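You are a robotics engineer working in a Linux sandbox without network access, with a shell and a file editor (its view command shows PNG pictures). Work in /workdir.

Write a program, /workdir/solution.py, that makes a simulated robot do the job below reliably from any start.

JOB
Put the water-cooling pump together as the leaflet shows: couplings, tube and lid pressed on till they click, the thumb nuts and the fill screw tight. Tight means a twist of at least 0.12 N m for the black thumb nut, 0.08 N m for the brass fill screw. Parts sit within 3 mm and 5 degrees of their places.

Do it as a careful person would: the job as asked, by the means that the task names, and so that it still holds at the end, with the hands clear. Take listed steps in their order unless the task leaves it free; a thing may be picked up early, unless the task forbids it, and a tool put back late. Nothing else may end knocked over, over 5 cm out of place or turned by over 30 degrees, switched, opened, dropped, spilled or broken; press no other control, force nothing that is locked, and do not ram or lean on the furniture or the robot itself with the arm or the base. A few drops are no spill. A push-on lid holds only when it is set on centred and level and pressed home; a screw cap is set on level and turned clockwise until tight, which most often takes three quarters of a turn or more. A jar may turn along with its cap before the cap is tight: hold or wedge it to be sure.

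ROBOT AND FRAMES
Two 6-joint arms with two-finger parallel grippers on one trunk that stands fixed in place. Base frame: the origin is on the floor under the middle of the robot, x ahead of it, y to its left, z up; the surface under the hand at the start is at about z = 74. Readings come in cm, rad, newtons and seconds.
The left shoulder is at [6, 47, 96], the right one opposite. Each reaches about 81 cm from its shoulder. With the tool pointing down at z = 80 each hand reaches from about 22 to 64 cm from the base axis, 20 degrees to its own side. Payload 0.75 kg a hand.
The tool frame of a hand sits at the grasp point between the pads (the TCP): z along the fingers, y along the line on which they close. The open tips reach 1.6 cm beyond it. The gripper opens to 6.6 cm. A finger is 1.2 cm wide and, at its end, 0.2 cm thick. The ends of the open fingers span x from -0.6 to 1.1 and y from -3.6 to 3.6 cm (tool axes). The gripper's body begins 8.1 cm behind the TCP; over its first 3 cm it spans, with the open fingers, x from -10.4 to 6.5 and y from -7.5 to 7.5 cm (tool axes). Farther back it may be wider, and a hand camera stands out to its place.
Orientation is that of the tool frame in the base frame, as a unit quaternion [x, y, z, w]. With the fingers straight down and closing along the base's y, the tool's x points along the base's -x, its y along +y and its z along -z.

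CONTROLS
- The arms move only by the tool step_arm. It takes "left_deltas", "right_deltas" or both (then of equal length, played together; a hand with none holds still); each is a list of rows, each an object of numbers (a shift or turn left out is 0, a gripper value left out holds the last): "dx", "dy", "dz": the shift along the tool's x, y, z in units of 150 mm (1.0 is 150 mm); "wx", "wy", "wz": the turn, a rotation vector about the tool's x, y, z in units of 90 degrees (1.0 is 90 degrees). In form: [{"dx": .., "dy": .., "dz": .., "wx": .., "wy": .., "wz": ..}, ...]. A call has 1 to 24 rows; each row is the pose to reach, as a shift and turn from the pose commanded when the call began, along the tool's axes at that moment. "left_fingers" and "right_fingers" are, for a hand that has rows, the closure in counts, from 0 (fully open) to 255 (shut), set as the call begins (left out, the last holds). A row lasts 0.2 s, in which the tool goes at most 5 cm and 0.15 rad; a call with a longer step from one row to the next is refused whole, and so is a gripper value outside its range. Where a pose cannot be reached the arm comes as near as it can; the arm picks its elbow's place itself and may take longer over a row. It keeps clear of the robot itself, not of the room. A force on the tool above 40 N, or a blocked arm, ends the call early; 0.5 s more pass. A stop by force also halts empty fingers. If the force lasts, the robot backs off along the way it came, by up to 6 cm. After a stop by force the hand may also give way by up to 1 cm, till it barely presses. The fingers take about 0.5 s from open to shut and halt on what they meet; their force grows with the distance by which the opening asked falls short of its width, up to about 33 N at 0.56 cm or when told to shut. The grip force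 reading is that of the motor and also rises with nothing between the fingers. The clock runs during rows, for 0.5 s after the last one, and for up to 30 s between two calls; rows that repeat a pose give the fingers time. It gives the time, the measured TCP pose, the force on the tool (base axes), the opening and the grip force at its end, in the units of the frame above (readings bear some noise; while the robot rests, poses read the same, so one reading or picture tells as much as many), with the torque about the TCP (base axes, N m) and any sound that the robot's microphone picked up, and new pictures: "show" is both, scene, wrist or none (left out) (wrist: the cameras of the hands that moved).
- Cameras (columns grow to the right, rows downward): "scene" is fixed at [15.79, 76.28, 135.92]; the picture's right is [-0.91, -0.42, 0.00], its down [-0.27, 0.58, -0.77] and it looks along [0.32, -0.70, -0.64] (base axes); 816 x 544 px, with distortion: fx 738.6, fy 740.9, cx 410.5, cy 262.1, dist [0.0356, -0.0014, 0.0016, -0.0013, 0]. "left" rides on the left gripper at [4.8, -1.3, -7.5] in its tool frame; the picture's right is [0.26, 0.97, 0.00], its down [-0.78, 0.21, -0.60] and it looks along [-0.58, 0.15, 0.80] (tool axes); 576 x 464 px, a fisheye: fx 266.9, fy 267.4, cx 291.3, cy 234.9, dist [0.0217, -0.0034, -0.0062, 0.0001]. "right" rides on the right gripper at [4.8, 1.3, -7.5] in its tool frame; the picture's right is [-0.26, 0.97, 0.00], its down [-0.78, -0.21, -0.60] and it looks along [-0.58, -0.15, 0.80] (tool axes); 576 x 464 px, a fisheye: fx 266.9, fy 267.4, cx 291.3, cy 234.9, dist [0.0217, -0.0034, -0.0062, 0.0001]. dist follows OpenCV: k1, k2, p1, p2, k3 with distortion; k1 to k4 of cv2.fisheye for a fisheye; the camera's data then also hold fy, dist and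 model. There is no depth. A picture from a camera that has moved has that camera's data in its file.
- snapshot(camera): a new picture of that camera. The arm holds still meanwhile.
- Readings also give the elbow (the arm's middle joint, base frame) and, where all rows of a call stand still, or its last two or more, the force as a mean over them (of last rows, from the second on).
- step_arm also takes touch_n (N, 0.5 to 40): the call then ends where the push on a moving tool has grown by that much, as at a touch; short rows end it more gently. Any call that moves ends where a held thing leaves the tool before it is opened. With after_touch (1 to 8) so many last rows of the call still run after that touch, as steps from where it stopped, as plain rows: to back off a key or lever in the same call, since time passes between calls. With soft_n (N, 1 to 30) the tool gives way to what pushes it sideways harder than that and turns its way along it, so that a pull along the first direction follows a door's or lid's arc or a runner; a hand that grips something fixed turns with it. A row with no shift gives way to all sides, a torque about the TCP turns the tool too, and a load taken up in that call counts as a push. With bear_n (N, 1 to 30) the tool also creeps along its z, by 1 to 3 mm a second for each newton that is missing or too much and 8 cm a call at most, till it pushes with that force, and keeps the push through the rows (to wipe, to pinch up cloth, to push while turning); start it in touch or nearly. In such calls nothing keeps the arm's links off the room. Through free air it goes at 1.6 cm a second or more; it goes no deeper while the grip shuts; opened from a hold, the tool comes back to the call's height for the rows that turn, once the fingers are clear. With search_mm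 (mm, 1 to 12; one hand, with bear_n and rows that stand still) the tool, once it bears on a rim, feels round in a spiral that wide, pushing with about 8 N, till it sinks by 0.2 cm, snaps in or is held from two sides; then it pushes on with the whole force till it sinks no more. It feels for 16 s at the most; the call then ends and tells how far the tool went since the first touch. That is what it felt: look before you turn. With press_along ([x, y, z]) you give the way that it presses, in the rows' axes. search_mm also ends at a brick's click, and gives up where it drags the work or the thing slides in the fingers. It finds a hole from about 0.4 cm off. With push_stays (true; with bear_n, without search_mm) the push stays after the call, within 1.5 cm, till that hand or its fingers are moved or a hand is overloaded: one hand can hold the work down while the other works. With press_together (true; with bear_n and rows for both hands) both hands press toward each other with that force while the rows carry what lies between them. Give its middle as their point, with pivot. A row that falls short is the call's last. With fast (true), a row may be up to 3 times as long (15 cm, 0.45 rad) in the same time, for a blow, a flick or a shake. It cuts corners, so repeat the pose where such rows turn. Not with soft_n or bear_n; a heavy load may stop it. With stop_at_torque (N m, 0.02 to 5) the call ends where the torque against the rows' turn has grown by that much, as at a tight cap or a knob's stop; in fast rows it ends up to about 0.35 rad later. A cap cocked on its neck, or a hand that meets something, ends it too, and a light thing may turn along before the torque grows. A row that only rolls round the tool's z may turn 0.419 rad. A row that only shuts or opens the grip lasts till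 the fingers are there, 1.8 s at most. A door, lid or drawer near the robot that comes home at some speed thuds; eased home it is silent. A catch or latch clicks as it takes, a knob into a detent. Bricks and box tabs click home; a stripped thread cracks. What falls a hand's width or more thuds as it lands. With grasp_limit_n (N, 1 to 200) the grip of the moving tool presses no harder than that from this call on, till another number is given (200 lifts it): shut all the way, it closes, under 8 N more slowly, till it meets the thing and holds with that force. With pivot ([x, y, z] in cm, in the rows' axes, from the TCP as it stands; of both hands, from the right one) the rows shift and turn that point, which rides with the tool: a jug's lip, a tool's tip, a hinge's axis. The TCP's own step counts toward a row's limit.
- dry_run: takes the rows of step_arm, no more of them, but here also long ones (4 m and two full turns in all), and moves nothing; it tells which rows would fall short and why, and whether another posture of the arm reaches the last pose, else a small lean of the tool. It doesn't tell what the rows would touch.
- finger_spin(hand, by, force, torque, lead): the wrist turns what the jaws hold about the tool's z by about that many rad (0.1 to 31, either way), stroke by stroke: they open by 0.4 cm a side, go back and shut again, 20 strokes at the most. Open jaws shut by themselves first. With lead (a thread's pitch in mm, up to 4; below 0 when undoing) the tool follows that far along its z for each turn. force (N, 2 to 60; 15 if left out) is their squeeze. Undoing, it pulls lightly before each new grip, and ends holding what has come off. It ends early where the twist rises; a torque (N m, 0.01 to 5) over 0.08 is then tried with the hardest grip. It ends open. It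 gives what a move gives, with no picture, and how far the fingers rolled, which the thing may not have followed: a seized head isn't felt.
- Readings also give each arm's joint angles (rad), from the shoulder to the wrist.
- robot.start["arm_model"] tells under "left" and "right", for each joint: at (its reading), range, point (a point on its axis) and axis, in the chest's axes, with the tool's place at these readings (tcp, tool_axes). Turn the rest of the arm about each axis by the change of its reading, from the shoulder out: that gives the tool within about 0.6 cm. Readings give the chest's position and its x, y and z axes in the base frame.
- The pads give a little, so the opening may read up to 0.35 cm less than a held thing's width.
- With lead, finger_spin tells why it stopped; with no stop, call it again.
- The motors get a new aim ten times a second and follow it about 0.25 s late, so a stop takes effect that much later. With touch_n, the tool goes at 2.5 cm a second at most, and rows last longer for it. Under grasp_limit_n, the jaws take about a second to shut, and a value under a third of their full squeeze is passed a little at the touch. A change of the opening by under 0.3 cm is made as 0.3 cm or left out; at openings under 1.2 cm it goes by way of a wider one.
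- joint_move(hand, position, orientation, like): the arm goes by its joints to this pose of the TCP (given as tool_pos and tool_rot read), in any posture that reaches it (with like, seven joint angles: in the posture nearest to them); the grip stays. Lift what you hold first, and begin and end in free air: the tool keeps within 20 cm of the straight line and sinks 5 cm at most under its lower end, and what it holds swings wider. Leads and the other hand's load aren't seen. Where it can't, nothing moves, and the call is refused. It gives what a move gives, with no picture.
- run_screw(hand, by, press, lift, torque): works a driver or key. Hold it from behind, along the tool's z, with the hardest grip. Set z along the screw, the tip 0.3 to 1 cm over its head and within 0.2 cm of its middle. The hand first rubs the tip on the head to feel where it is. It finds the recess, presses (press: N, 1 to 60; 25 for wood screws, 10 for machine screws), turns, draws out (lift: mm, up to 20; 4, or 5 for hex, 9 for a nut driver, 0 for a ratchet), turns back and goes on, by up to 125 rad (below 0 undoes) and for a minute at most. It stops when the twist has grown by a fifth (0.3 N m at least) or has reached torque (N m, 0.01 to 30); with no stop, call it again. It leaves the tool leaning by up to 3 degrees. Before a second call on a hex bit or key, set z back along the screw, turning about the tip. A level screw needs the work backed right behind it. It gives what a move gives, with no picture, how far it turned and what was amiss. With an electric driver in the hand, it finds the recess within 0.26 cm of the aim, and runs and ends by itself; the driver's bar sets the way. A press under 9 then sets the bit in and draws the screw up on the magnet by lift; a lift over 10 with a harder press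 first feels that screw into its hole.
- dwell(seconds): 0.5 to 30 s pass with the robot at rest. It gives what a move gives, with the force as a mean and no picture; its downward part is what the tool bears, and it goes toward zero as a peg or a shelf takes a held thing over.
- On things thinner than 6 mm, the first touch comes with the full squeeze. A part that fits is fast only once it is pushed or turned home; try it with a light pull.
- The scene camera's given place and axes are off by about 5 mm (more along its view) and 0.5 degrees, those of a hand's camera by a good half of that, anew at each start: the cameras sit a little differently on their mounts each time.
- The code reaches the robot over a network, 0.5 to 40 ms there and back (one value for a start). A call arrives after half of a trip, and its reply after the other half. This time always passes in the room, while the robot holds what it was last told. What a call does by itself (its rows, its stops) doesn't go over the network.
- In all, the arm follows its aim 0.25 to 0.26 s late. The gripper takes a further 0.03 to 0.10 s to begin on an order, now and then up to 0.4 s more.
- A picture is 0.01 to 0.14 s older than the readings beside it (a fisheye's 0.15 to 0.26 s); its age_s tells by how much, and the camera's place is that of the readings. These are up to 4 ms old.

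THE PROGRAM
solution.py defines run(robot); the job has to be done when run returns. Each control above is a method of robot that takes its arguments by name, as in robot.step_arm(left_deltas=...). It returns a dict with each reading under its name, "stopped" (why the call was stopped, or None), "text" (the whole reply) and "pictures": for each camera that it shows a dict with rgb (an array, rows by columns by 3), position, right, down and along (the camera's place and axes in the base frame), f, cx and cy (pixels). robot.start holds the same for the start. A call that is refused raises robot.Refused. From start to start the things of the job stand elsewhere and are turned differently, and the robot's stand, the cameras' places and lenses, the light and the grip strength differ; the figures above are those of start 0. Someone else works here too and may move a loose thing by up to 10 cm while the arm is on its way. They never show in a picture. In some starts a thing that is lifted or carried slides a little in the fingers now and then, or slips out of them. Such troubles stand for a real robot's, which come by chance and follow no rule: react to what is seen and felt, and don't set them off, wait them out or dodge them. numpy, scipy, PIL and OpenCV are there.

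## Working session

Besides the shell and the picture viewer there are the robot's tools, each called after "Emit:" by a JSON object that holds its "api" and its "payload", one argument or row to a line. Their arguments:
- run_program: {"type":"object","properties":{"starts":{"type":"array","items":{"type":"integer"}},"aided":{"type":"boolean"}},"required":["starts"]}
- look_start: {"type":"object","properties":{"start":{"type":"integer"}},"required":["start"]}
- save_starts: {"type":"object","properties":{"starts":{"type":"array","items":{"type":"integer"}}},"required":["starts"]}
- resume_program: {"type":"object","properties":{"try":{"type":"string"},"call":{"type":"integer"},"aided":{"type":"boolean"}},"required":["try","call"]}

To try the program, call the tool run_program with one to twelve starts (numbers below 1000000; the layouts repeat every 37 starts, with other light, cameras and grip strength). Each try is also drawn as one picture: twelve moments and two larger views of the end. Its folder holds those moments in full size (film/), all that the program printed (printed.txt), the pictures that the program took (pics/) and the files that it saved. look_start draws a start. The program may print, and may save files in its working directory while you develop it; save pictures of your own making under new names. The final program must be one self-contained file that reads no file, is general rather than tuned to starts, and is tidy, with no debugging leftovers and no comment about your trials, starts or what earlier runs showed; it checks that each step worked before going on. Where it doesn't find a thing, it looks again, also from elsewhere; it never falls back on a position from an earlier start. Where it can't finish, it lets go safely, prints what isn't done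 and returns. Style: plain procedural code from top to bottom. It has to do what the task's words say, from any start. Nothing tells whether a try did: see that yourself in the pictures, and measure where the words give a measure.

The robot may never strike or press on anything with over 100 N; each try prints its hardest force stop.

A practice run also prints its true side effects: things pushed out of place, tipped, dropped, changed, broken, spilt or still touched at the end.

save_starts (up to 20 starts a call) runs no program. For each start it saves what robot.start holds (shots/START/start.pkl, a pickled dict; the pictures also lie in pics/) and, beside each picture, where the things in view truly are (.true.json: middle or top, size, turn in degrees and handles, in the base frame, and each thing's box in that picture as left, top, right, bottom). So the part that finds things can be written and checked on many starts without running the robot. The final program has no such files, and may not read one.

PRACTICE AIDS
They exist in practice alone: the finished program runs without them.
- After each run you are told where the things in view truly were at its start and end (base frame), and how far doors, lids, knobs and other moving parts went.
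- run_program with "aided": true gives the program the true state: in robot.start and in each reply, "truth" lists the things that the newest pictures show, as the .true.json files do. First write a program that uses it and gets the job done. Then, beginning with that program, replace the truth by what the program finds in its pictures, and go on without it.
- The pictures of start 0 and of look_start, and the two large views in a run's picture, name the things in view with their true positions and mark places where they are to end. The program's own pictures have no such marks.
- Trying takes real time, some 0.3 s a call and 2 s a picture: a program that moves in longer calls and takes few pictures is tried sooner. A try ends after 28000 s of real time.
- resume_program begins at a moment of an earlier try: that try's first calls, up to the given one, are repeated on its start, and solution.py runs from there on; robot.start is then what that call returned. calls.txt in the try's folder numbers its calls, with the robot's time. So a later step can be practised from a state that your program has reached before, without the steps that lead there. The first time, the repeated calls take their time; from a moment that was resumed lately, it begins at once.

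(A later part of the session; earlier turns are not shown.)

```bash
cd /workdir && cat src/c_vision.py; cat ed.py vw.py t5.py pl.py e1.py
```

```text
# ---------------------------------------------------------------- pictures

OPPONENT = np.array([[0.33, 0.34, 0.33], [1.2, -1.2, 0.0], [-0.6, -0.6, 1.2]], np.float32)


def hues(rgb):
    """Brightness, and the logarithms of red and of blue against green."""
    level = np.log(rgb.astype(np.float32) + 8)
    return rgb[..., 1], level[..., 0] - level[..., 1], level[..., 2] - level[..., 1]


def balance(rgb):
    """The gains that give the green mat its usual colour, or None where too little of it shows."""
    coarse = rgb[:385:3, ::3]
    light, red, blue = hues(coarse)
    green = (red + blue < -0.33) & (np.abs(red - blue + 0.15) < 0.4) & (light > 70)
    return MAT / np.median(coarse[green], 0) if green.sum() > 600 else None


def prepare(shot, gain):
    """A camera's reply with its pose, its balanced colours and their gradients."""
    pic = {key: shot[key] for key in ("f", "fy", "cx", "cy", "dist")}
    axes = np.array([shot["right"], shot["down"], shot["along"]]).T
    pic["T"] = frame(shot["position"], Rotation.from_matrix(axes).as_matrix())
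    raw = cv2.GaussianBlur(shot["rgb"][:390].astype(np.float32), (0, 0), 0.8)
    smooth = raw * gain.astype(np.float32)
    glare = np.clip((raw.min(2, keepdims=True) - 200) / 30, 0, 1) * (raw.max(2, keepdims=True) > 248)
    smooth += glare * (smooth.max(2, keepdims=True) - smooth)
    pic["rgb"] = np.clip(smooth, 0, 255).astype(np.uint8)
    colour = smooth @ OPPONENT.T
    colour[..., 1:] = cv2.GaussianBlur(colour[..., 1:], (0, 0), 0.7)
    pic["dx"] = cv2.Sobel(colour, cv2.CV_32F, 1, 0, scale=8).astype(np.int16)
    pic["dy"] = cv2.Sobel(colour, cv2.CV_32F, 0, 1, scale=8).astype(np.int16)
    rows, cols = np.indices(raw.shape[:2])
    radius = np.hypot(cols - pic["cx"], rows - pic["cy"])
    lit = radius < np.percentile(radius[cv2.GaussianBlur(raw.max(2), (0, 0), 2) > 9], 99.5) - 6
    lit[:3] = lit[385:] = lit[:, :3] = lit[:, -3:] = False
    pic["free"] = lit.astype(np.uint8)
    return pic


def fisheye(k, angle):
    """How much the lens stretches an angle from its axis."""
    t = angle * angle
    return 1 + t * (k[0] + t * (k[1] + t * (k[2] + t * k[3])))


def project(pic, points):
    v = (np.asarray(points, float) - pic["T"][:3, 3]) @ pic["T"][:3, :3]
    r = np.hypot(v[..., 0], v[..., 1]) + 1e-9
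    angle = np.minimum(np.arctan2(r, v[..., 2]), 1.45)
    return v[..., :2] * (angle * fisheye(pic["dist"], angle) / r)[..., None] * [pic["f"], pic["fy"]] + [pic["cx"], pic["cy"]]


def rays(pic, pixels):
    """Unit directions, in the base frame, of these pixels."""
    xy = (np.asarray(pixels, float) - [pic["cx"], pic["cy"]]) / [pic["f"], pic["fy"]]
    angle = r = np.linalg.norm(xy, axis=-1, keepdims=True) + 1e-9
    for _ in range(5):
        angle = r / fisheye(pic["dist"], angle)
    return np.concatenate([xy / r * np.sin(angle), np.cos(angle)], -1) @ pic["T"][:3, :3].T


def on_level(pic, pixels, z):
    d, eye = rays(pic, pixels), pic["T"][:3, 3]
    return eye + d * ((z - eye[2]) / np.minimum(d[..., 2:], -0.02))


def sample(image, pixels, mode=cv2.INTER_LINEAR):
    grid = np.asarray(pixels, np.float32)
    grid = grid.reshape(-1, grid.shape[-2] if grid.ndim > 2 else 1, 2)
    out = cv2.remap(image, grid, None, mode, borderValue=0)
    return out.reshape(np.shape(pixels)[:-1] + image.shape[2:])


def is_free(pic, pixels):
    return sample(pic["free"], pixels, cv2.INTER_NEAREST) > 0


# ---------------------------------------------------------------- models against pictures

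def cast(shape, eye, d):
    """Distance, solid and outward normal where rays from eye first meet a shape (own axes)."""
    depth, which, normal = np.full(len(d), np.inf), np.full(len(d), -1), np.zeros((len(d), 3))
    d = np.where(np.abs(d) < 1e-9, 1e-9, d)
    flat = d[:, 0] ** 2 + d[:, 1] ** 2

    def keep(t, ok, index, normal_of):
        hit = np.flatnonzero(ok & (t < depth) & (t > 0))
        if len(hit):
            depth[hit], which[hit], normal[hit] = t[hit], index, normal_of(hit)

    for i, s in enumerate(shape):
        if "low" in s:
            a, b = (s["low"] - eye) / d, (s["high"] - eye) / d
            near = np.minimum(a, b)
            t, side = near.max(1), near.argmax(1)
            keep(t, t < np.maximum(a, b).min(1), i, lambda h: -np.eye(3)[side[h]] * np.sign(d[h]))
            continue
        o = eye[:2] - s["xy"]
        z0, z1 = s["z"]
        along = d[:, :2] @ o
        for radius, sign in ((s["r"], -1), (s["bore"], 1)):
            if radius and z1 > z0:
                disc = along ** 2 - flat * (o @ o - radius ** 2)
                t = (-along + sign * np.sqrt(np.maximum(disc, 0))) / flat
                z = eye[2] + t * d[:, 2]
                keep(t, (disc > 0) & (z >= z0) & (z <= z1), i,
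                     lambda h: np.c_[-sign * (o + t[h, None] * d[h, :2]) / radius, np.zeros(len(h))])
        if eye[2] > z1 or eye[2] < z0:
            up = eye[2] > z1
            t = ((z1 if up else z0) - eye[2]) / d[:, 2]
            r2 = o @ o + 2 * t * along + t * t * flat
            keep(t, (r2 <= s["r"] ** 2) & (r2 >= s["bore"] ** 2), i, lambda h: Z if up else -Z)
    return depth, which, normal


def outline(shape, eye, step):
    """Points and tangents along every rim, corner and silhouette line of a shape."""
    points, tangents = [], []

    def line(a, b):
        n = int(np.clip(norm(b - a) / step, 2, 40))
        points.append(a + np.outer((np.arange(n) + 0.5) / n, b - a))
        tangents.append(np.tile(unit(b - a), (n, 1)))

    for s in shape:
        if "low" in s:
            ends = np.array([s["low"], s["high"]])
            for axis in range(3):
                for i, j in ((0, 0), (0, 1), (1, 0), (1, 1)):
                    a = ends[0].copy()
                    a[(axis + 1) % 3], a[(axis + 2) % 3] = ends[i, (axis + 1) % 3], ends[j, (axis + 2) % 3]
                    b = a.copy()
                    b[axis] = ends[1, axis]
                    line(a, b)
            continue
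        z0, z1 = s["z"]
        for radius in (s["r"], s["bore"]):
            for z in {z0, z1} if radius else ():
                n = int(np.clip(2 * np.pi * radius / step, 10, 90))
                t = np.arange(n) * 2 * np.pi / n
                c, n_sin = np.cos(t), np.sin(t)
                points.append(np.c_[s["xy"][0] + radius * c, s["xy"][1] + radius * n_sin, np.full(n, z)])
                tangents.append(np.c_[-n_sin, c, np.zeros(n)])
        o = eye[:2] - s["xy"]
        if norm(o) > s["r"] and z1 - z0 > 0.25:
            for sign in (-1, 1):
                xy = s["xy"] + s["r"] * way(heading(o) + sign * np.arccos(s["r"] / norm(o)))[:2]
                line(np.r_[xy, z0], np.r_[xy, z1])
    return np.vstack(points), np.vstack(tangents)


def paint(eye, d, things):
    """Distance, thing, expected colour and glossiness along rays through (shape, pose) things."""
    depth, owner = np.full(len(d), np.inf), np.full(len(d), -1)
    colour, gloss = np.tile(MAT, (len(d), 1)), np.zeros(len(d))
    if "mat" in STATE and len(d):
        colour[on_mat(eye + d * ((TABLE - eye[2]) / np.minimum(d[:, 2:], -0.02))) <= 0] = BESIDE_MAT
    for k, (shape, T) in enumerate(things):
        t, which, normal = cast(shape, at(inv(T), eye), d @ T[:3, :3])
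        hit = np.flatnonzero(t < depth)
        looks = np.array([LOOKS[s["look"]] for s in shape])[which[hit]]
        up = np.clip(normal[hit] @ T[2, :3], 0, 1)[:, None]
        colour[hit] = looks[:, :3] * up + looks[:, 3:6] * (1 - up)
        depth[hit], owner[hit], gloss[hit] = t[hit], k, looks[:, 6]
    return depth, owner, colour, gloss


def edges(pic, shape, T, others=(), spacing=3.0):
    """The model's edge points that this picture should show, with the colour step across each."""
    if callable(shape):
        return shape(pic, T)
    eye = pic["T"][:3, 3]
    local, tangent = outline(shape, at(inv(T), eye), spacing * norm(T[:3, 3] - eye) / pic["f"])
    points = at(T, local)
    pixels = project(pic, points)
    inside = is_free(pic, pixels)
    total = len(points)
    local, points, pixels, tangent = local[inside], points[inside], pixels[inside], tangent[inside]
    distance = np.linalg.norm(points - eye, axis=1)
    d = unit(points - eye)
    across = unit(np.cross(d, tangent @ T[:3, :3].T)) / pic["f"]
    probes = np.vstack([unit(d + k * across) for k in (0.05, -0.05, 1.2, -1.2)])
    depth, owner, colour, gloss = (v.reshape((4, len(d)) + v.shape[1:])
                                   for v in paint(eye, probes, [(shape, T), *others]))
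    seen = ((owner[:2] == 0) & (np.abs(depth[:2] - distance) < 0.03 + 0.012 * distance)).any(0)
    seen &= depth[:2].min(0) > distance - 0.03 - 0.012 * distance
    step = (colour[2] - colour[3]) @ OPPONENT.T
    contrast = np.linalg.norm(step, axis=1)
    seen &= (contrast > 9) & (np.abs(colour[0] - colour[1]).sum(1) > 8)
    normal = project(pic, eye + d + across) - pixels
    along = project(pic, points + 0.01 * tangent @ T[:3, :3].T) - pixels
    perp = unit(along[:, ::-1] * [1, -1])
    normal = perp * np.sign((perp * normal).sum(1, keepdims=True))
    found = {"local": local, "pixels": pixels, "normal": normal, "step": unit(step),
             "contrast": contrast, "gloss": np.maximum(gloss[2:].max(0), colour[2:].max((0, 2)) < 60)}
    found = {key: v[seen] for key, v in found.items()}
    found["inside"] = inside.sum() / total
    return found


def response(pic, e, pixels):
    """How well the gradient at pixels (edge point by candidate) agrees with each expected step."""
    dx, dy = sample(pic["dx"], pixels) / np.float32(64), sample(pic["dy"], pixels) / np.float32(64)
    nx, ny = e["normal"][:, 0, None, None], e["normal"][:, 1, None, None]
    g, sideways = dx * nx + dy * ny, dx * ny - dy * nx
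    step, gloss = e["step"][:, None, :], e["gloss"][:, None]
    match = (g * step).sum(2)
    match += gloss * (np.abs(g[..., 0]) * np.maximum(np.abs(step[..., 0]), 0.5) - g[..., 0] * step[..., 0])
    return match - 0.5 * np.linalg.norm(sideways, axis=2)


def agreement(e, match):
    return np.clip(match / (1.0 + 0.035 * e["contrast"][:, None]), 0, 1)


def slide(pic, shape, T, reach, others=()):
    """The best score of the model within reach pixels of T, and T swung about the camera to it."""
    e = edges(pic, shape, T, others, spacing=4.0)
    if len(e["local"]) < 10:
        return 0.0, T
    e = {key: v[::1 + len(e["local"]) // 160] for key, v in e.items() if key != "inside"}
    ticks = np.arange(-reach, reach + 0.1, 1.5)
    shifts = np.stack(np.meshgrid(ticks, ticks), -1).reshape(-1, 2)
    score = agreement(e, response(pic, e, e["pixels"][:, None] + shifts)).mean(0)
    best = np.argmax(score - 0.03 * (shifts ** 2).sum(1) / reach ** 2)
    middle = e["pixels"].mean(0)
    swing = align(rays(pic, middle), rays(pic, middle + shifts[best]))
    eye, centre = pic["T"][:3, 3], at(T, e["local"].mean(0))
    return float(score[best]), shifted(T, eye + swing @ (centre - eye) - centre)


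def measure(pic, e, T, reach):
    """Offsets along each edge point's normal to the edge that the picture shows, with weights."""
    pixels = project(pic, at(T, e["local"]))
    ticks = np.arange(-reach - 0.5, reach + 0.51, 0.5)
    match = response(pic, e, pixels[:, None] + ticks[:, None] * e["normal"][:, None])
    peak = (match[:, 1:-1] >= match[:, :-2]) & (match[:, 1:-1] > match[:, 2:])
    enough = 2.0 + 0.08 * e["contrast"][:, None]
    rank = np.where(peak, np.tanh(match[:, 1:-1] / enough), -1) * (1 - 0.35 * (ticks[1:-1] / reach) ** 2)
    k, i = np.arange(len(pixels)), rank.argmax(1) + 1
    a, b, c = match[k, i - 1], match[k, i], match[k, i + 1]
    offset = ticks[i] + 0.25 * np.clip((a - c) / np.minimum(a - 2 * b + c, -1e-6), -1, 1)
    weight = agreement(e, b[:, None])[:, 0] ** 2 * peak[k, i - 1]
    return pixels, offset, weight


def fit(pic, shape, T, prior, others=(), reaches=(6, 3, 2)):
    """Pose of a shape from its edges. prior: pose, centre and covariance of shift and turn.

    Returns the pose, a score from 0 to 1, the number of edge points and the pose's covariance.
    """
    T0, centre0, cov = prior
    middle = at(inv(T0), centre0)
    stiffness = np.linalg.inv(cov)
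    H = stiffness
    for reach in reaches:
        e = edges(pic, shape, T, others)
        if len(e["local"]) < 10:
            return T, 0.0, 0, cov
        for _ in range(3):
            pixels, offset, weight = measure(pic, e, T, reach)
            points, centre = at(T, e["local"]), at(T, middle)
            slope = np.stack([((project(pic, points + 0.01 * a) - pixels) * e["normal"]).sum(1) / 0.01
                              for a in (X, Y, Z)], 1)
            J = np.c_[slope, np.cross(points - centre, slope)]
            back = np.r_[centre0 - centre, rotvec(T0[:3, :3] @ T[:3, :3].T)]
            weight *= min(1.0, 60 / (weight.sum() + 1e-6)) / 0.6 ** 2
            twist = np.zeros(6)
            for scale in (0.7 * reach, 0.4 * reach, 0.3 * reach):
                w = weight / (1 + ((offset - J @ twist) / scale) ** 2) ** 2
                H = (J.T * w) @ J + stiffness
                twist = np.linalg.solve(H, (J.T * w) @ offset + stiffness @ back)
            T = twisted(T, twist, centre)
    _, offset, weight = measure(pic, e, T, 2)
    score = float(np.mean(np.sqrt(weight) * np.clip(1.75 - np.abs(offset), 0, 1)))
    return T, score, len(offset), np.linalg.inv(H)


def finger_edges(width):
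    """The outline of both finger tips at this opening, as a model in the tool frame."""
    def model(pic, T):
        local, tangent, inner = [], [], []
        for side in (1, -1):
            mirror, out = np.array([1, side, 1]), np.array([0, width / 2, 0])
            for a, b, count, start, end in FINGER_LINES:
                a, b = (np.array(a) + out) * mirror, (np.array(b) + out) * mirror
                local += list(a + np.outer(np.linspace(start, end, count), b - a))
                tangent += [unit(b - a)] * count
                inner += [(np.array([0, 0.5, -1]) + out) * mirror] * count
        local, n = np.array(local), len(local)
        pixels = project(pic, at(T, local))
        normal = unit((project(pic, at(T, local + 0.01 * np.array(tangent))) - pixels)[:, ::-1] * [1, -1])
        normal *= np.sign(((pixels - project(pic, at(T, inner))) * normal).sum(1, keepdims=True))
        return {"local": local, "pixels": pixels, "normal": normal, "step": np.tile(X, (n, 1)),
                "contrast": np.full(n, 80.0), "gloss": np.zeros(n), "inside": 1.0}
    return model


def hull_mask(pic, points, grow):
    """The pixels covered by the convex body with these corners."""
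    points = np.asarray(points, float)
    k = np.linspace(0, 1, 6)[:, None, None, None]
    dense = (points[:, None] * k + points[None] * (1 - k)).reshape(-1, 3)
    mask = np.zeros(pic["free"].shape, np.uint8)
    hull = cv2.convexHull(np.round(project(pic, dense)).astype(np.int32))
    cv2.fillConvexPoly(mask, hull, 1)
    if grow:
        cv2.polylines(mask, [hull], True, 1, 2 * grow)
    return mask > 0


def hide_fingers(pic, tool, width):
    for side in (1, -1):
        for piece, grow in zip(FINGER_BODIES, (3, 6, 6)):
            corners = (np.array(piece) + [0, width / 2, 0]) * [1, side, 1]
            pic["free"][hull_mask(pic, at(tool, corners), grow)] = 0

import re
def sub(f,a,b):
    f='/workdir/src/'+f;s=open(f).read();assert s.count(a)==1,(f,a,s.count(a));open(f,'w').write(s.replace(a,b))
def swap(f,name,new):
    f='/workdir/src/'+f;s=open(f).read();i=s.index('\ndef %s('%name)+1;m=re.search(r'\n\n\n|\n\Z',s[i:]);open(f,'w').write(s[:i]+new.strip('\n')+s[i+m.start():])
# vw.py RUN n[:name[:crop]] ...  -> v/a.png
from hx import *
import hx
hx.note=lambda *a:None
ims=[];run=sys.argv[1]
for a in sys.argv[2:]:
    if '_start' in a: run=a;continue
    a=a.split(':');pic,d=raw(run,int(a[0]));names=[a[1]] if len(a)>1 and a[1] else list(d.get('names',[]))
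    names=[n for n in names if n in THINGS];crop=int(a[2]) if len(a)>2 else (260 if names else 0)
    z=480/crop if crop else 480/576
    im=draw(pic,[(shape_of(n),THINGS[n]) for n in names],z=z)
    if crop: im=cv2.getRectSubPix(im,(480,400),tuple(map(float,np.clip(project(pic,middle(names[0])) if names else np.array([288,130.]),[0,crop*.41],576)*z)))
    else: im=cv2.copyMakeBorder(im,0,400-im.shape[0],0,480-im.shape[1],0)
    cv2.putText(im,f"{run[4:]} {d['n']} {' '.join(names)}",(5,15),0,.5,(0,255,255),1);ims.append(im)
n=min(len(ims),3)
while len(ims)%n: ims.append(ims[0]*0)
cv2.imwrite('v/a.png',np.vstack([np.hstack(ims[i:i+n]) for i in range(0,len(ims),n)]))
from hx import *
P=__builtins__.print
run=sys.argv[1];raw(run,100);L,M=pickle.load(open(f'runs/{run}/logs.pkl','rb'))
name=sys.argv[2];a,b=int(sys.argv[3]),int(sys.argv[4])
for d in L:
    if a<=d['n']<=b and d['truth']:
        T=d.get('after',d['things']).get(name)
        C=[t for t in d['truth'] if KIND.get(t['name'])==kind(name)]
        if T is None or not C: continue
        t=min(C,key=lambda t:norm(np.array(t['centre'])-middle(name,T)))
        P(d['n'],d['held'],'est',middle(name,T),'tilt %.0f'%(angle_between(T[:3,2],Z)/DEG),'true',t['centre'],t['tilt'],t['yaw'],t['foot_top_z'],'toolpitch %.1f'%(angle_between(d['tool'][:3,2],-Z)/DEG),d['w'])
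"""Planner-only simulation: pl.py 'range(37)' K   (K = random displacements tried per part)"""
import hx,st,sys,copy
from hx import *
P_=hx._print
def from_truth(L):
    out={}
    for t in L:
        k=KIND.get(t['name'])
        if not k: continue
        n=k
        if k in('nut','coupling'): n=f"{k} {1+sum(kind(x)==k for x in out)}"
        if t['tilt']<45: T=frame(t['centre'][:2]+[75.33 if k=='ring' else 74],spin(t['yaw']*DEG))
        else:
            R=align(Z,way((t['yaw']+(-90 if k=='tube' else 0))*DEG));T=resting(n,R,np.array(t['centre']))
        out[n]=T
    return out
def rough_mat(L=()):
    c=THINGS['fitting holder'][:3,3] if 'fitting holder' in THINGS else np.array([40,-18])
    p=np.array([T[:3,3] for T in THINGS.values()]);x,y=CELLS[...,0],CELLS[...,1]
    STATE['mat']=np.min([x-(p[:,0].min()-3),y-(c[1]-17),c[1]+58-y,80-x],0).astype(np.float32)
    OBSTACLES.clear();lf=[t for t in L if t['name']=='leaflet']
    a=(lf[0]['yaw']+90)*DEG if lf else 0;foot=np.r_[lf[0]['centre'][:2],74]-9.65*way(a) if lf else np.array([max(p[:,0].max()+3,c[0]+26),c[1]+18,74])
    OBSTACLES['leaflet']=(LEAFLET,frame(foot,spin(a)@nod(30*DEG)))
def setup(s):
    d=pickle.load(open(f'shots/{s}/start.pkl','rb'));THINGS.clear();MOUNTED.clear();FAILED.clear();STATE.pop('placed',0)
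    for h in HANDS: read_arm_model(d,h)
    L=st.things(s);THINGS.update(from_truth(L));rough_mat(L)
O=[]
def fake():
    hx.arm_gets_there=lambda h,T:True
    hx.note=lambda *a:None
    def take(n,plan): ARM[plan['hand']]['held']=n;STATE['plan']=plan
    def set_down(plan):
        h,P=plan['hand'],plan['place']
        n=ARM[h]['held'];O.append((n[:3] if n!=STATE['cur'] else '')+'.'+h[0]+('^' if stance(P)>stance(THINGS[n]) else '')+('~' if plan['skew'] else '')+('*' if plan['hold'] is not MOVING[kind(n)] else ''));THINGS[n]=P;ARM[h]['held']=None
    def slide_pump(plan): O.append(f" {THINGS['body'][:2,3].round()}->{plan['place'][:2,3]}{plan['hand'][0]}{plan['pitch']} {gap(THINGS['body'],plan['place'])[5]/DEG:.0f}deg");THINGS['body']=plan['place']
    def shove(plan): O.append('>'+plan['name'][:3]);THINGS[plan['name']]=plan['place']
    hx.take,hx.set_down,hx.slide_pump,hx.shove=take,set_down,slide_pump,shove
def displace(n,rs):
    for _ in range(50):
        P=twisted(THINGS[n],np.r_[rs.uniform(4,10)*way(rs.uniform(0,6.28)),0,0,rs.normal(0,.1)],middle(n))
        if room(scenery(n),P,thing_points(n))>0.3 and middle(n,P)[0]>19: return P
    return THINGS[n]
def fetch(n):
    h=hx.bring(n);O.append(h[0].upper());ARM[h]['held']=None
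def sim(s,K=0):
    setup(s);t0=time.time();O.clear();STATE['cur']='';O.append(f"L{s} ");rs=np.random.RandomState(s);bad=[]
    try: hx.place_pump(False)
    except Mishap as e: O.append(str(e))
    O.append(f" c{pump_cost(THINGS['body']):.1f} [{time.time()-t0:.0f}s]")
    for n in SEATS if pump_cost(THINGS['body'])<np.inf else ():
        STATE['cur']=n
        if n not in THINGS: O.append(' ?');continue
        for k in range(K if n!='ring' and n not in('nut 2','nut 3','nut 4') else 0):
            keep,m=dict(THINGS),len(O);THINGS[n]=displace(n,rs);case=(s,n,dict(THINGS),dict(MOUNTED))
            try: fetch(n)
            except Mishap as e: bad.append(f"{n}{middle(n,case[2][n])[:2].round()}");pickle.dump(case,open(f'ck/bad_{s}_{n}_{k}.pkl','wb'))
            THINGS.clear();THINGS.update(keep);del O[m:]
        O.append(' '+n[0]);case=(s,n,dict(THINGS),dict(MOUNTED))
        try: fetch(n)
        except Mishap as e: O.append('FAIL');pickle.dump(case,open(f'ck/bad_{s}_{n}_x.pkl','wb'))
        THINGS.pop(n);MOUNTED[n]=np.array(SEATS[n],float)
    P_(''.join(O),bad,f'{time.time()-t0:.0f}s',flush=True)
def load(f):
    s,n,T,M=pickle.load(open(f,'rb'));setup(s);THINGS.clear();THINGS.update(T);MOUNTED.update(M);STATE['cur']=n;O.clear();return n
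if __name__=='__main__':
    fake()
    for s in eval(sys.argv[1]): sim(s,int(sys.argv[2]))
import hx
from hx import *
def adopt(robot,run,n):
    STATE['robot']=robot;s=robot.start;LAST['t']=s['t'];LAST['r']=s
    cks=[f for f in glob.glob(f'/workdir/runs/{run}/ck/*.pkl') if int(os.path.basename(f).split('_')[0])<=n]
    restore(max(cks,key=lambda f:int(os.path.basename(f).split('_')[0])))
    d=[d for d in pickle.load(open(f'/workdir/runs/{run}/logs.pkl','rb'))[0] if d['n']<=n][-1]
    THINGS.clear();THINGS.update(d.get('after',d['things']));STATE['busy']=d['hand'];N[0]=n
    for h in HANDS: ARM[h]['held']=None
    read(s)
    for h in HANDS: ARM[h]['aim']=ARM[h]['q']-SAG
    return d
def run(robot):
    d=adopt(robot,'041_start6',244);hand=d['hand'];arm=ARM[hand];name='nut 1';grip=MOUNTING['nut']
    release(hand,3.0)
    def stroke(by,force,thr,rate=.125,x=.2):
        if arm['q'][5]+by>2.85: roll(hand,-2.0,.41)
        check_pump(hx.look(hand),6);THINGS[name]=THINGS['body']@frame(SEATS[name])
        R=pointing(heading(-tool(hand)[:3,0]));point=at(THINGS['body'],np.add(SEATS[name],grip['point']))
        settle(hand,frame(point-R@[x,0,grip['pad'][1]],R),.1);shut(hand,force);r0=LAST['r']
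        turned,stopped=roll(hand,arm['aim'][5]+by,rate,**({'stop_at_torque':thr} if thr else {}));r=LAST['r']
        hx.call('snapshot',camera=hand);t=truth_of(name)
        log('S force',force,r0[hand+'_finger_force'],'thr',thr,'rate',rate,'turned',turned,stopped,'Mz',r0[hand+'_moment'][2],r[hand+'_moment'][2],'w',r0[hand+'_gripper_width'],arm['width'],'yaw',t['yaw']-TRUTH['b']['yaw'],TRUTH['b']['yaw'],[l for l in r['text'].split('\n') if 'torque' in l])
        release(hand,3.0)
    for thr in (.02,.03,.04,.06,.04,.06): stroke(.5,200,thr)
    for f in (6,6,6,6,10,10,15,15,20,20,200,200): stroke(.45,f,0)
    for thr in (.04,.06,.08,.1,.13,.04,.06,.08,.1,.13): stroke(.5,200,thr)
    for thr in (.06,.1,.13): stroke(.5,200,thr,.04)
    for f in (6,10,15,20,200): stroke(-.3,f,0)
```

```bash
cd /workdir && ls runs | tail -20; for s in 25 33; do echo == $s; grep -n -v "  push\|seen \|landmark" runs/046_start$s/log.txt | cut -c1-220 | head -90; done
```

```text
041_start3
041_start4
041_start5
041_start6
041_start8
041_start9
042_start6
043_start11
043_start12
043_start2
043_start9
044_start2
044_start3
044_start6
044_start9
045_start25
046_start20
046_start25
046_start3
046_start33
== 25
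7:  44 leaflet 0.72 [72.5  4.5 74. ]
58:  44 ===== top t 99.4 cpu 47.51
59:  45 pump right 30 [33.  0. 74.] ['screw', 'coupling 1'] 6.38
60:  46 relay screw right [33.87  3.8  76.6 ] 0 0 [ 31. -14.  74.]
61:  49 check screw 0.88 59 [-0.21 -0.23 -0.02 -0.    0.   -0.  ]
62:  54 took screw 2.01 2.1
63:  56 grip screw 0.99 [-0.01  0.02  0.01  0.   -0.03 -0.  ] 2.01
64:  60 grip screw 0.98 [-0.01  0.02  0.02  0.   -0.03 -0.  ] 2.01
65:  62 down screw [ 0.18  0.14  0.11  0.01 -0.01 -0.  ]
66:  69 check screw 0.89 58 [ 0.03 -0.04  0.01 -0.    0.    0.  ]
67:  70 pump right 30 [33.  0. 74.] ['coupling 1'] 5.58
68:  71 relay coupling 1 right [35.19 -6.18 76.  ] 0 0 [ 29.66 -27.13  74.85]
69:  73 check coupling 1 0.65 116 [-0.12 -0.06 -0.01 -0.01  0.01 -0.07]
70:  73 flipped 0.49
71:  78 took coupling 1 1.67 1.65
72:  80 rival 0.58 0.58 [-0.43 -0.15  0.45  0.01 -0.02 -0.02]
73:  80 grip coupling 1 0.58 [-0.18 -0.05 -0.17 -0.    0.02 -0.01] 1.67
74:  83 grip coupling 1 0.61 [-0.12  0.   -0.18 -0.    0.    0.01] 1.63
75:  85 down coupling 1 [-0.18 -0.06  0.03 -0.    0.01 -0.01]
76:  92 check coupling 1 0.58 120 [ 0.19 -0.18  0.02 -0.01  0.02 -0.02]
77:  92 flipped 0.48
78:  93 pump right 30 [33.  0. 74.] [] 5.28
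79:  97 check body 0.87 636 [-0.24 -0.54 -0.03  0.   -0.   -0.01]
80: 102 took body 5.59 5.55
81: 106 slid [ 1.02 -0.91 -0.33 -0.    0.   -0.04] [ 3.8  1.4 -8.3]
82: 114 check body 0.33 623 [ 0.4   1.12 -0.02 -0.    0.   -0.05]
83: 114 PRINT top: the body is not where it was
84: 116 ===== top t 241.4 cpu 52.33
87: 125 bring top left [49.65 30.88 76.1 ]
88: 131 check top 0.92 350 [-0.04  0.04  0.15  0.   -0.   -0.  ]
89: 134 took top 5.59 5.55
90: 136 grip top 0.79 [ 0.04  0.02  0.06  0.   -0.   -0.  ] 5.59
91: 142 rival 0.77 0.77 [ 0.    0.02 -0.    0.    0.   -0.  ]
92: 142 grip top 0.77 [ 0.03  0.02  0.06  0.   -0.   -0.  ] 5.59
93: 142 pump 0.83 166 [0.33 0.35 0.41 0.   0.   0.02]
94: 146 grip top 0.8 [ 0.03  0.02  0.06  0.   -0.   -0.  ] 5.59
95: 146 pump 0.84 199 [-0.08  0.01  0.03 -0.    0.   -0.01]
96: 151 grip top 0.79 [ 0.04  0.02  0.06  0.   -0.    0.  ] 5.59
97: 151 lined top [ 0.11 -0.08  3.19] TRUE [ 0.11 -0.09  3.25] tilt 0 yaw 0 ERR [ 0.   -0.02  0.06] left
98: 155 grip top 0.8 [ 0.04  0.02  0.06  0.   -0.   -0.  ] 5.59
99: 155 lined top [-0.07  0.06  2.93] TRUE [0.   0.   2.85] tilt 1 yaw 0 ERR [-0.07 -0.06 -0.08] left
100: 159 grip top 0.79 [ 0.04  0.02  0.06  0.   -0.    0.  ] 5.59
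101: 159 lined top [0.05 0.03 3.15] TRUE [0.1  0.01 3.15] tilt 0 yaw 0 ERR [-0.05 -0.02 -0.01] left
102: 161 sunk top [0.07 0.06 2.15] TRUE [0.1  0.01 2.15] tilt 0 yaw 0 ERR [-0.03 -0.06 -0.  ] left
103: 163 sunk top [ 0.06  0.04 -0.06] TRUE [ 0.    0.   -0.05] tilt 0 yaw 0 ERR [ 0.06 -0.04  0.01] left
104: 166 released top [-0.  0.  0.] TRUE [ 0.    0.   -0.05] tilt 0 yaw 0 ERR [ 0.    0.   -0.05] left
105: 171 pump 0.89 149 [ 0.06 -0.02  0.02 -0.   -0.    0.  ]
106: 171 left top [ 0.07  0.1  -0.11] 0.83 0.82 [-0.   -0.01  1.  ] TRUE [ 0.    0.   -0.05] tilt 0 yaw 0 ERR [ 0.07 -0.1   0.06] left
107: 171 ===== coupling 1 t 330.2 cpu 57.17
108: 172 relay coupling 1 right [ 31.64 -25.75  75.6 ] -34 0 [ 31. -26.  74.]
109: 177 check coupling 1 0.64 98 [ 0.01 -0.04 -0.03 -0.01  0.01  0.02]
110: 177 flipped 0.58
111: 181 took coupling 1 1.63 1.7
112: 183 grip coupling 1 0.84 [ 0.08 -0.01  0.08 -0.    0.01  0.01] 1.63
113: 188 grip coupling 1 0.76 [ 0.09 -0.01  0.1   0.    0.01  0.  ] 1.63
114: 190 down coupling 1 [ 0.14  0.16 -0.01  0.01  0.    0.  ]
115: 197 check coupling 1 0.66 147 [ 0.02 -0.35  0.06 -0.   -0.    0.  ]
116: 197 flipped 0.35
117: 198 bring coupling 1 right [ 31.4  -25.95  78.06]
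118: 203 check coupling 1 0.63 78 [-0.02  0.37 -0.    0.    0.   -0.  ]
119: 203 flipped 0.49
120: 210 collar 2.15 [ 2.8  1.8 12.7] 1.03
121: 211 took coupling 1 0.99 1.0
122: 213 grip coupling 1 0.74 [-0.07  0.03 -0.26 -0.01 -0.01  0.  ] 0.99
123: 219 grip coupling 1 0.86 [-0.02 -0.02 -0.3   0.   -0.    0.  ] 0.99
124: 219 pump 0.75 395 [-0.44 -0.34 -0.01 -0.    0.   -0.01]
125: 223 grip coupling 1 0.72 [-0.02  0.   -0.29 -0.    0.    0.  ] 0.99
126: 223 pump 0.8 354 [ 0.01 -0.02  0.03  0.01 -0.    0.  ]
127: 223 lined coupling 1 [-0.01 -0.    0.83] TRUE [-0.1   0.01  0.78] tilt 0 yaw 67 ERR [ 0.09 -0.01 -0.05] right
128: 225 sunk coupling 1 [-0.02  0.02  0.69] TRUE [-0.1   0.01  0.68] tilt 0 yaw 67 ERR [ 0.07 -0.03 -0.01] right
142: 239   > ['heard: snap']
144: 241 clicked coupling 1 [-0.01  0.01  0.04] True TRUE [-0.2   0.1  -0.02] tilt 3 yaw 67 ERR [ 0.21  0.06 -0.05] right
145: 244 released coupling 1 [0. 0. 0.] TRUE [-0.2   0.1  -0.02] tilt 3 yaw 67 ERR [ 0.22  0.06 -0.01] right
146: 245 ===== coupling 2 t 441.4 cpu 58.81
147: 245 PRINT coupling 2: the coupling 2 can't be grasped
148: 247 ===== coupling 2 t 444.8 cpu 58.92
149: 247 PRINT coupling 2: the coupling 2 can't be grasped
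150: 249 ===== coupling 2 t 448.2 cpu 59.03
151: 249 PRINT coupling 2: the coupling 2 can't be grasped
152: 251 ===== coupling 2 t 451.8 cpu 59.14
153: 251 PRINT coupling 2: the coupling 2 can't be grasped
154: 253 CRASH Traceback (most recent call last):
155:  File "/workdir/hx.py", line 77, in main
156:    else: run(robot)
157:          ~~~^^^^^^^
158:  File "/workdir/src/i_job.py", line 419, in run
159:    assemble()
160:    ~~~~~~~~^^
161:  File "/workdir/src/i_job.py", line 405, in assemble
162:    mark(name)
== 33
7:  44 leaflet 0.78 [69.  -7.5 74. ]
49:  44 ===== top t 100.0 cpu 44.89
50:  45 pump left 0 [45. 14. 74.] ['impeller', 'coupling 1'] 9.12
51:  46 relay impeller left [50.17 16.74 76.7 ] 0 0 [51. 40. 74.]
52:  51 check impeller 0.96 111 [-0.04 -0.05  0.   -0.   -0.    0.  ]
53:  55 took impeller 3.31 3.4
54:  57 grip impeller 0.98 [ 0.06  0.01  0.06 -0.   -0.   -0.  ] 3.31
55:  60 grip impeller 0.96 [ 0.05  0.01  0.06 -0.   -0.01 -0.  ] 3.31
56:  62 down impeller [ 0.1  -0.05 -0.07 -0.   -0.   -0.  ]
57:  69 check impeller 0.98 111 [-0.03  0.   -0.02  0.   -0.   -0.12]
58:  70 pump left 0 [45. 14. 74.] ['coupling 1'] 8.32
59:  71 relay coupling 1 left [42.94 17.12 75.61] -34 0 [35. 28. 74.]
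60:  74 check coupling 1 0.69 101 [ 0.07 -0.08 -0.01 -0.01  0.01 -0.04]
61:  74 flipped 0.5
62:  79 took coupling 1 1.65 1.7
63:  81 grip coupling 1 0.79 [ 0.06  0.05 -0.03 -0.    0.    0.01] 1.65
64:  86 grip coupling 1 0.77 [ 0.08 -0.01 -0.05  0.   -0.01 -0.01] 1.65
65:  88 down coupling 1 [ 0.22 -0.15  0.11 -0.   -0.   -0.  ]
66:  95 check coupling 1 0.63 150 [-0.04  0.33  0.16  0.   -0.    0.11]
67:  95 flipped 0.45
68:  96 pump left 0 [45. 14. 74.] [] 7.52
69: 101 check body 0.79 443 [ 0.12 -0.11  0.22  0.01  0.   -0.01]
70: 107 took body 5.6 5.55
71: 110 slid [-0.51 -0.35 -0.36 -0.01  0.01 -0.01] [  2.3  -3.7 -11.7]
72: 118 check body 0.94 641 [ 0.23 -0.68  0.    0.    0.    0.03]
73: 119 bring top left [63.21 26.79 76.16]
74: 123 check top 0.92 412 [-0.1  -0.07 -0.04 -0.    0.   -0.  ]
75: 126 took top 5.57 5.55
76: 128 rival 0.72 0.72 [-0.   -0.   -0.09  0.01  0.   -0.01]
77: 128 grip top 0.72 [-0.05 -0.   -0.07  0.01 -0.   -0.01] 5.57
78: 132 rival 0.72 0.72 [-0.   -0.   -0.09  0.01  0.   -0.01]
79: 132 grip top 0.72 [-0.06 -0.   -0.07  0.01  0.   -0.01] 5.57
80: 132 pump 0.88 156 [-0.11 -0.01  0.03 -0.   -0.    0.  ]
81: 134 rival 0.66 0.66 [-0.01 -0.   -0.07  0.01  0.   -0.01]
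82: 134 grip top 0.66 [-0.07 -0.   -0.06  0.01 -0.   -0.01] 5.57
83: 134 pump 0.87 217 [ 0.13  0.02 -0.06 -0.   -0.    0.01]
84: 137 rival 0.71 0.71 [-0.   -0.   -0.09  0.01  0.   -0.01]
85: 137 grip top 0.71 [-0.06 -0.   -0.07  0.01  0.   -0.01] 5.57
86: 137 lined top [-0.02  0.04  3.23] TRUE [0.   0.   3.05] tilt 0 yaw 1 ERR [-0.05  0.04 -0.17] left
87: 139 sunk top [0.01 0.03 1.93] TRUE [0.01 0.1  1.75] tilt 0 yaw 0 ERR [-0.07 -0.06 -0.17] left
88: 141 sunk top [0.05 0.06 0.15] TRUE [ 0.01  0.1  -0.05] tilt 0 yaw 0 ERR [-0.11 -0.04 -0.17] left
89: 144 released top [ 0.  0. -0.] TRUE [ 0.01  0.1  -0.05] tilt 0 yaw 0 ERR [-0.01 -0.1  -0.05] left
90: 150 pump 0.91 232 [-0.   -0.01  0.02 -0.    0.    0.  ]
91: 150 left top [ 0.04 -0.    0.04] 0.83 0.83 [ 0.01 -0.    1.  ] TRUE [ 0.01  0.1  -0.05] tilt 0 yaw 0 ERR [-0.06 -0.1  -0.08] left
92: 150 ===== coupling 1 t 304.4 cpu 54.75
93: 151 pump left 0 [45.   18.   74.03] [] 5.45
94: 153 check body 0.76 498 [ 0.08 -0.01  0.04  0.   -0.   -0.  ]
95: 157 took body 5.6 5.55
96: 159 slid [-0.96 -0.65 -0.63  0.    0.02 -0.02] [ 0.9 -3.4 -8.4]
97: 167 check body 0.18 490 [-0.01 -0.55  0.02 -0.   -0.   -0.01]
98: 167 PRINT coupling 1: the body is not where it was
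99: 169 ===== coupling 1 t 336.3 cpu 56.26
102: 178 bring coupling 1 left [35.48 28.   78.16]
103: 181 check coupling 1 0.75 83 [ 0.07 -0.15  0.01 -0.   -0.   -0.  ]
104: 181 flipped 0.58
105: 189 collar 2.19 [ 3.1 -1.5 10.4] 1.04
106: 190 took coupling 1 0.96 1.0
107: 192 grip coupling 1 0.92 [-0.14  0.01 -0.26  0.   -0.02 -0.01] 0.96
108: 197 grip coupling 1 0.82 [-0.13  0.01 -0.26  0.   -0.02 -0.01] 0.96
109: 197 pump 0.83 400 [-0.01 -0.06  0.44  0.   -0.    0.  ]
110: 201 grip coupling 1 0.84 [-0.12  0.03 -0.25 -0.   -0.01 -0.01] 0.96
111: 201 pump 0.79 389 [-0.01  0.04  0.15  0.   -0.   -0.01]
112: 201 lined coupling 1 [ 0.01 -0.03  0.84] TRUE [-0.02 -0.05  0.88] tilt 1 yaw -44 ERR [ 0.04 -0.01  0.05] left
113: 203 sunk coupling 1 [ 0.   -0.02  0.66] TRUE [-0.02 -0.05  0.68] tilt 1 yaw -44 ERR [ 0.03 -0.01  0.02] left
126: 216   > ['heard: snap']
128: 218 clicked coupling 1 [-0.06 -0.06 -0.03] True TRUE [-0.02 -0.05 -0.02] tilt 2 yaw -45 ERR [-0.04 -0.    0.  ] left
129: 221 released coupling 1 [-0.  0.  0.] TRUE [-0.02 -0.05 -0.02] tilt 2 yaw -45 ERR [ 0.04 -0.03 -0.02] left
130: 222 ===== coupling 2 t 412.3 cpu 59.42
131: 223 relay coupling 2 right [ 41.18 -18.35  75.55] -38 0 [39.  6. 74.]
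132: 230 check coupling 2 0.73 103 [-0.06 -0.    0.03 -0.   -0.01  0.  ]
133: 230 flipped 0.6
134: 236 took coupling 2 1.65 1.7
135: 238 grip coupling 2 0.7 [-0.01 -0.03 -0.01  0.    0.01  0.  ] 1.65
136: 243 grip coupling 2 0.76 [ 0.01 -0.01 -0.01  0.    0.02 -0.  ] 1.65
137: 245 down coupling 2 [ 0.1   0.12 -0.05 -0.   -0.   -0.  ]
138: 252 check coupling 2 0.66 148 [-0.42  0.01  0.04 -0.   -0.    0.  ]
139: 252 flipped 0.38
140: 253 bring coupling 2 left [38.94  5.89 78.04]
141: 261 check coupling 2 0.78 80 [ 0.33  0.12  0.03 -0.    0.    0.01]
142: 261 flipped 0.53
143: 267 collar 2.23 [ 3.6 -4.8 14.4] 1.1
144: 268 took coupling 2 0.96 1.0
145: 270 grip coupling 2 0.84 [ 0.04  0.02 -0.3  -0.    0.01 -0.01] 0.96
146: 275 grip coupling 2 0.8 [ 0.03 -0.01 -0.29  0.    0.01 -0.01] 0.96
147: 275 pump 0.73 433 [-0.    0.01 -0.06  0.    0.    0.  ]
148: 279 grip coupling 2 0.9 [ 0.04  0.02 -0.31 -0.    0.01 -0.01] 0.96
149: 279 pump 0.75 428 [-0.07  0.01  0.02  0.    0.   -0.  ]
150: 279 lined coupling 2 [ 0.09 -0.1   1.16] TRUE [ 0.08 -0.1   1.08] tilt 0 yaw 96 ERR [-0.    0.   -0.07] left
151: 282 grip coupling 2 0.89 [ 0.04  0.03 -0.31 -0.    0.01 -0.01] 0.96
152: 282 pump 0.74 425 [-0.02  0.04  0.02 -0.   -0.   -0.  ]
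```

```bash
cd /workdir && python3 vw.py 046_start25 97 114:body:500 046_start33 153 167:body:500 && python3 t5.py 046_start25 body 95 125 && python3 t5.py 046_start33 body 150 180
```

```text
97 None est [52.34  4.23 77.68] tilt 0 true [51.6, 4.5, 77.4] 0 30.0 [74.0, 80.9] toolpitch 29.4 6.54
114 None est [34.52  0.19 77.69] tilt 0 true [34.0, 0.5, 77.4] 0 86.0 [74.0, 80.9] toolpitch 29.5 6.61
150 None est [44.63 12.96 77.74] tilt 0 true [44.5, 12.1, 77.4] 0 -87.0 [74.0, 80.9] toolpitch 20.2 6.55
153 None est [44.71 12.95 77.78] tilt 0 true [44.5, 12.1, 77.4] 0 -87.0 [74.0, 80.9] toolpitch 0.5 6.55
167 None est [44.06 16.94 77.73] tilt 0 true [44.4, 16.2, 77.4] 0 -51.0 [74.0, 80.9] toolpitch 1.4 6.61
```

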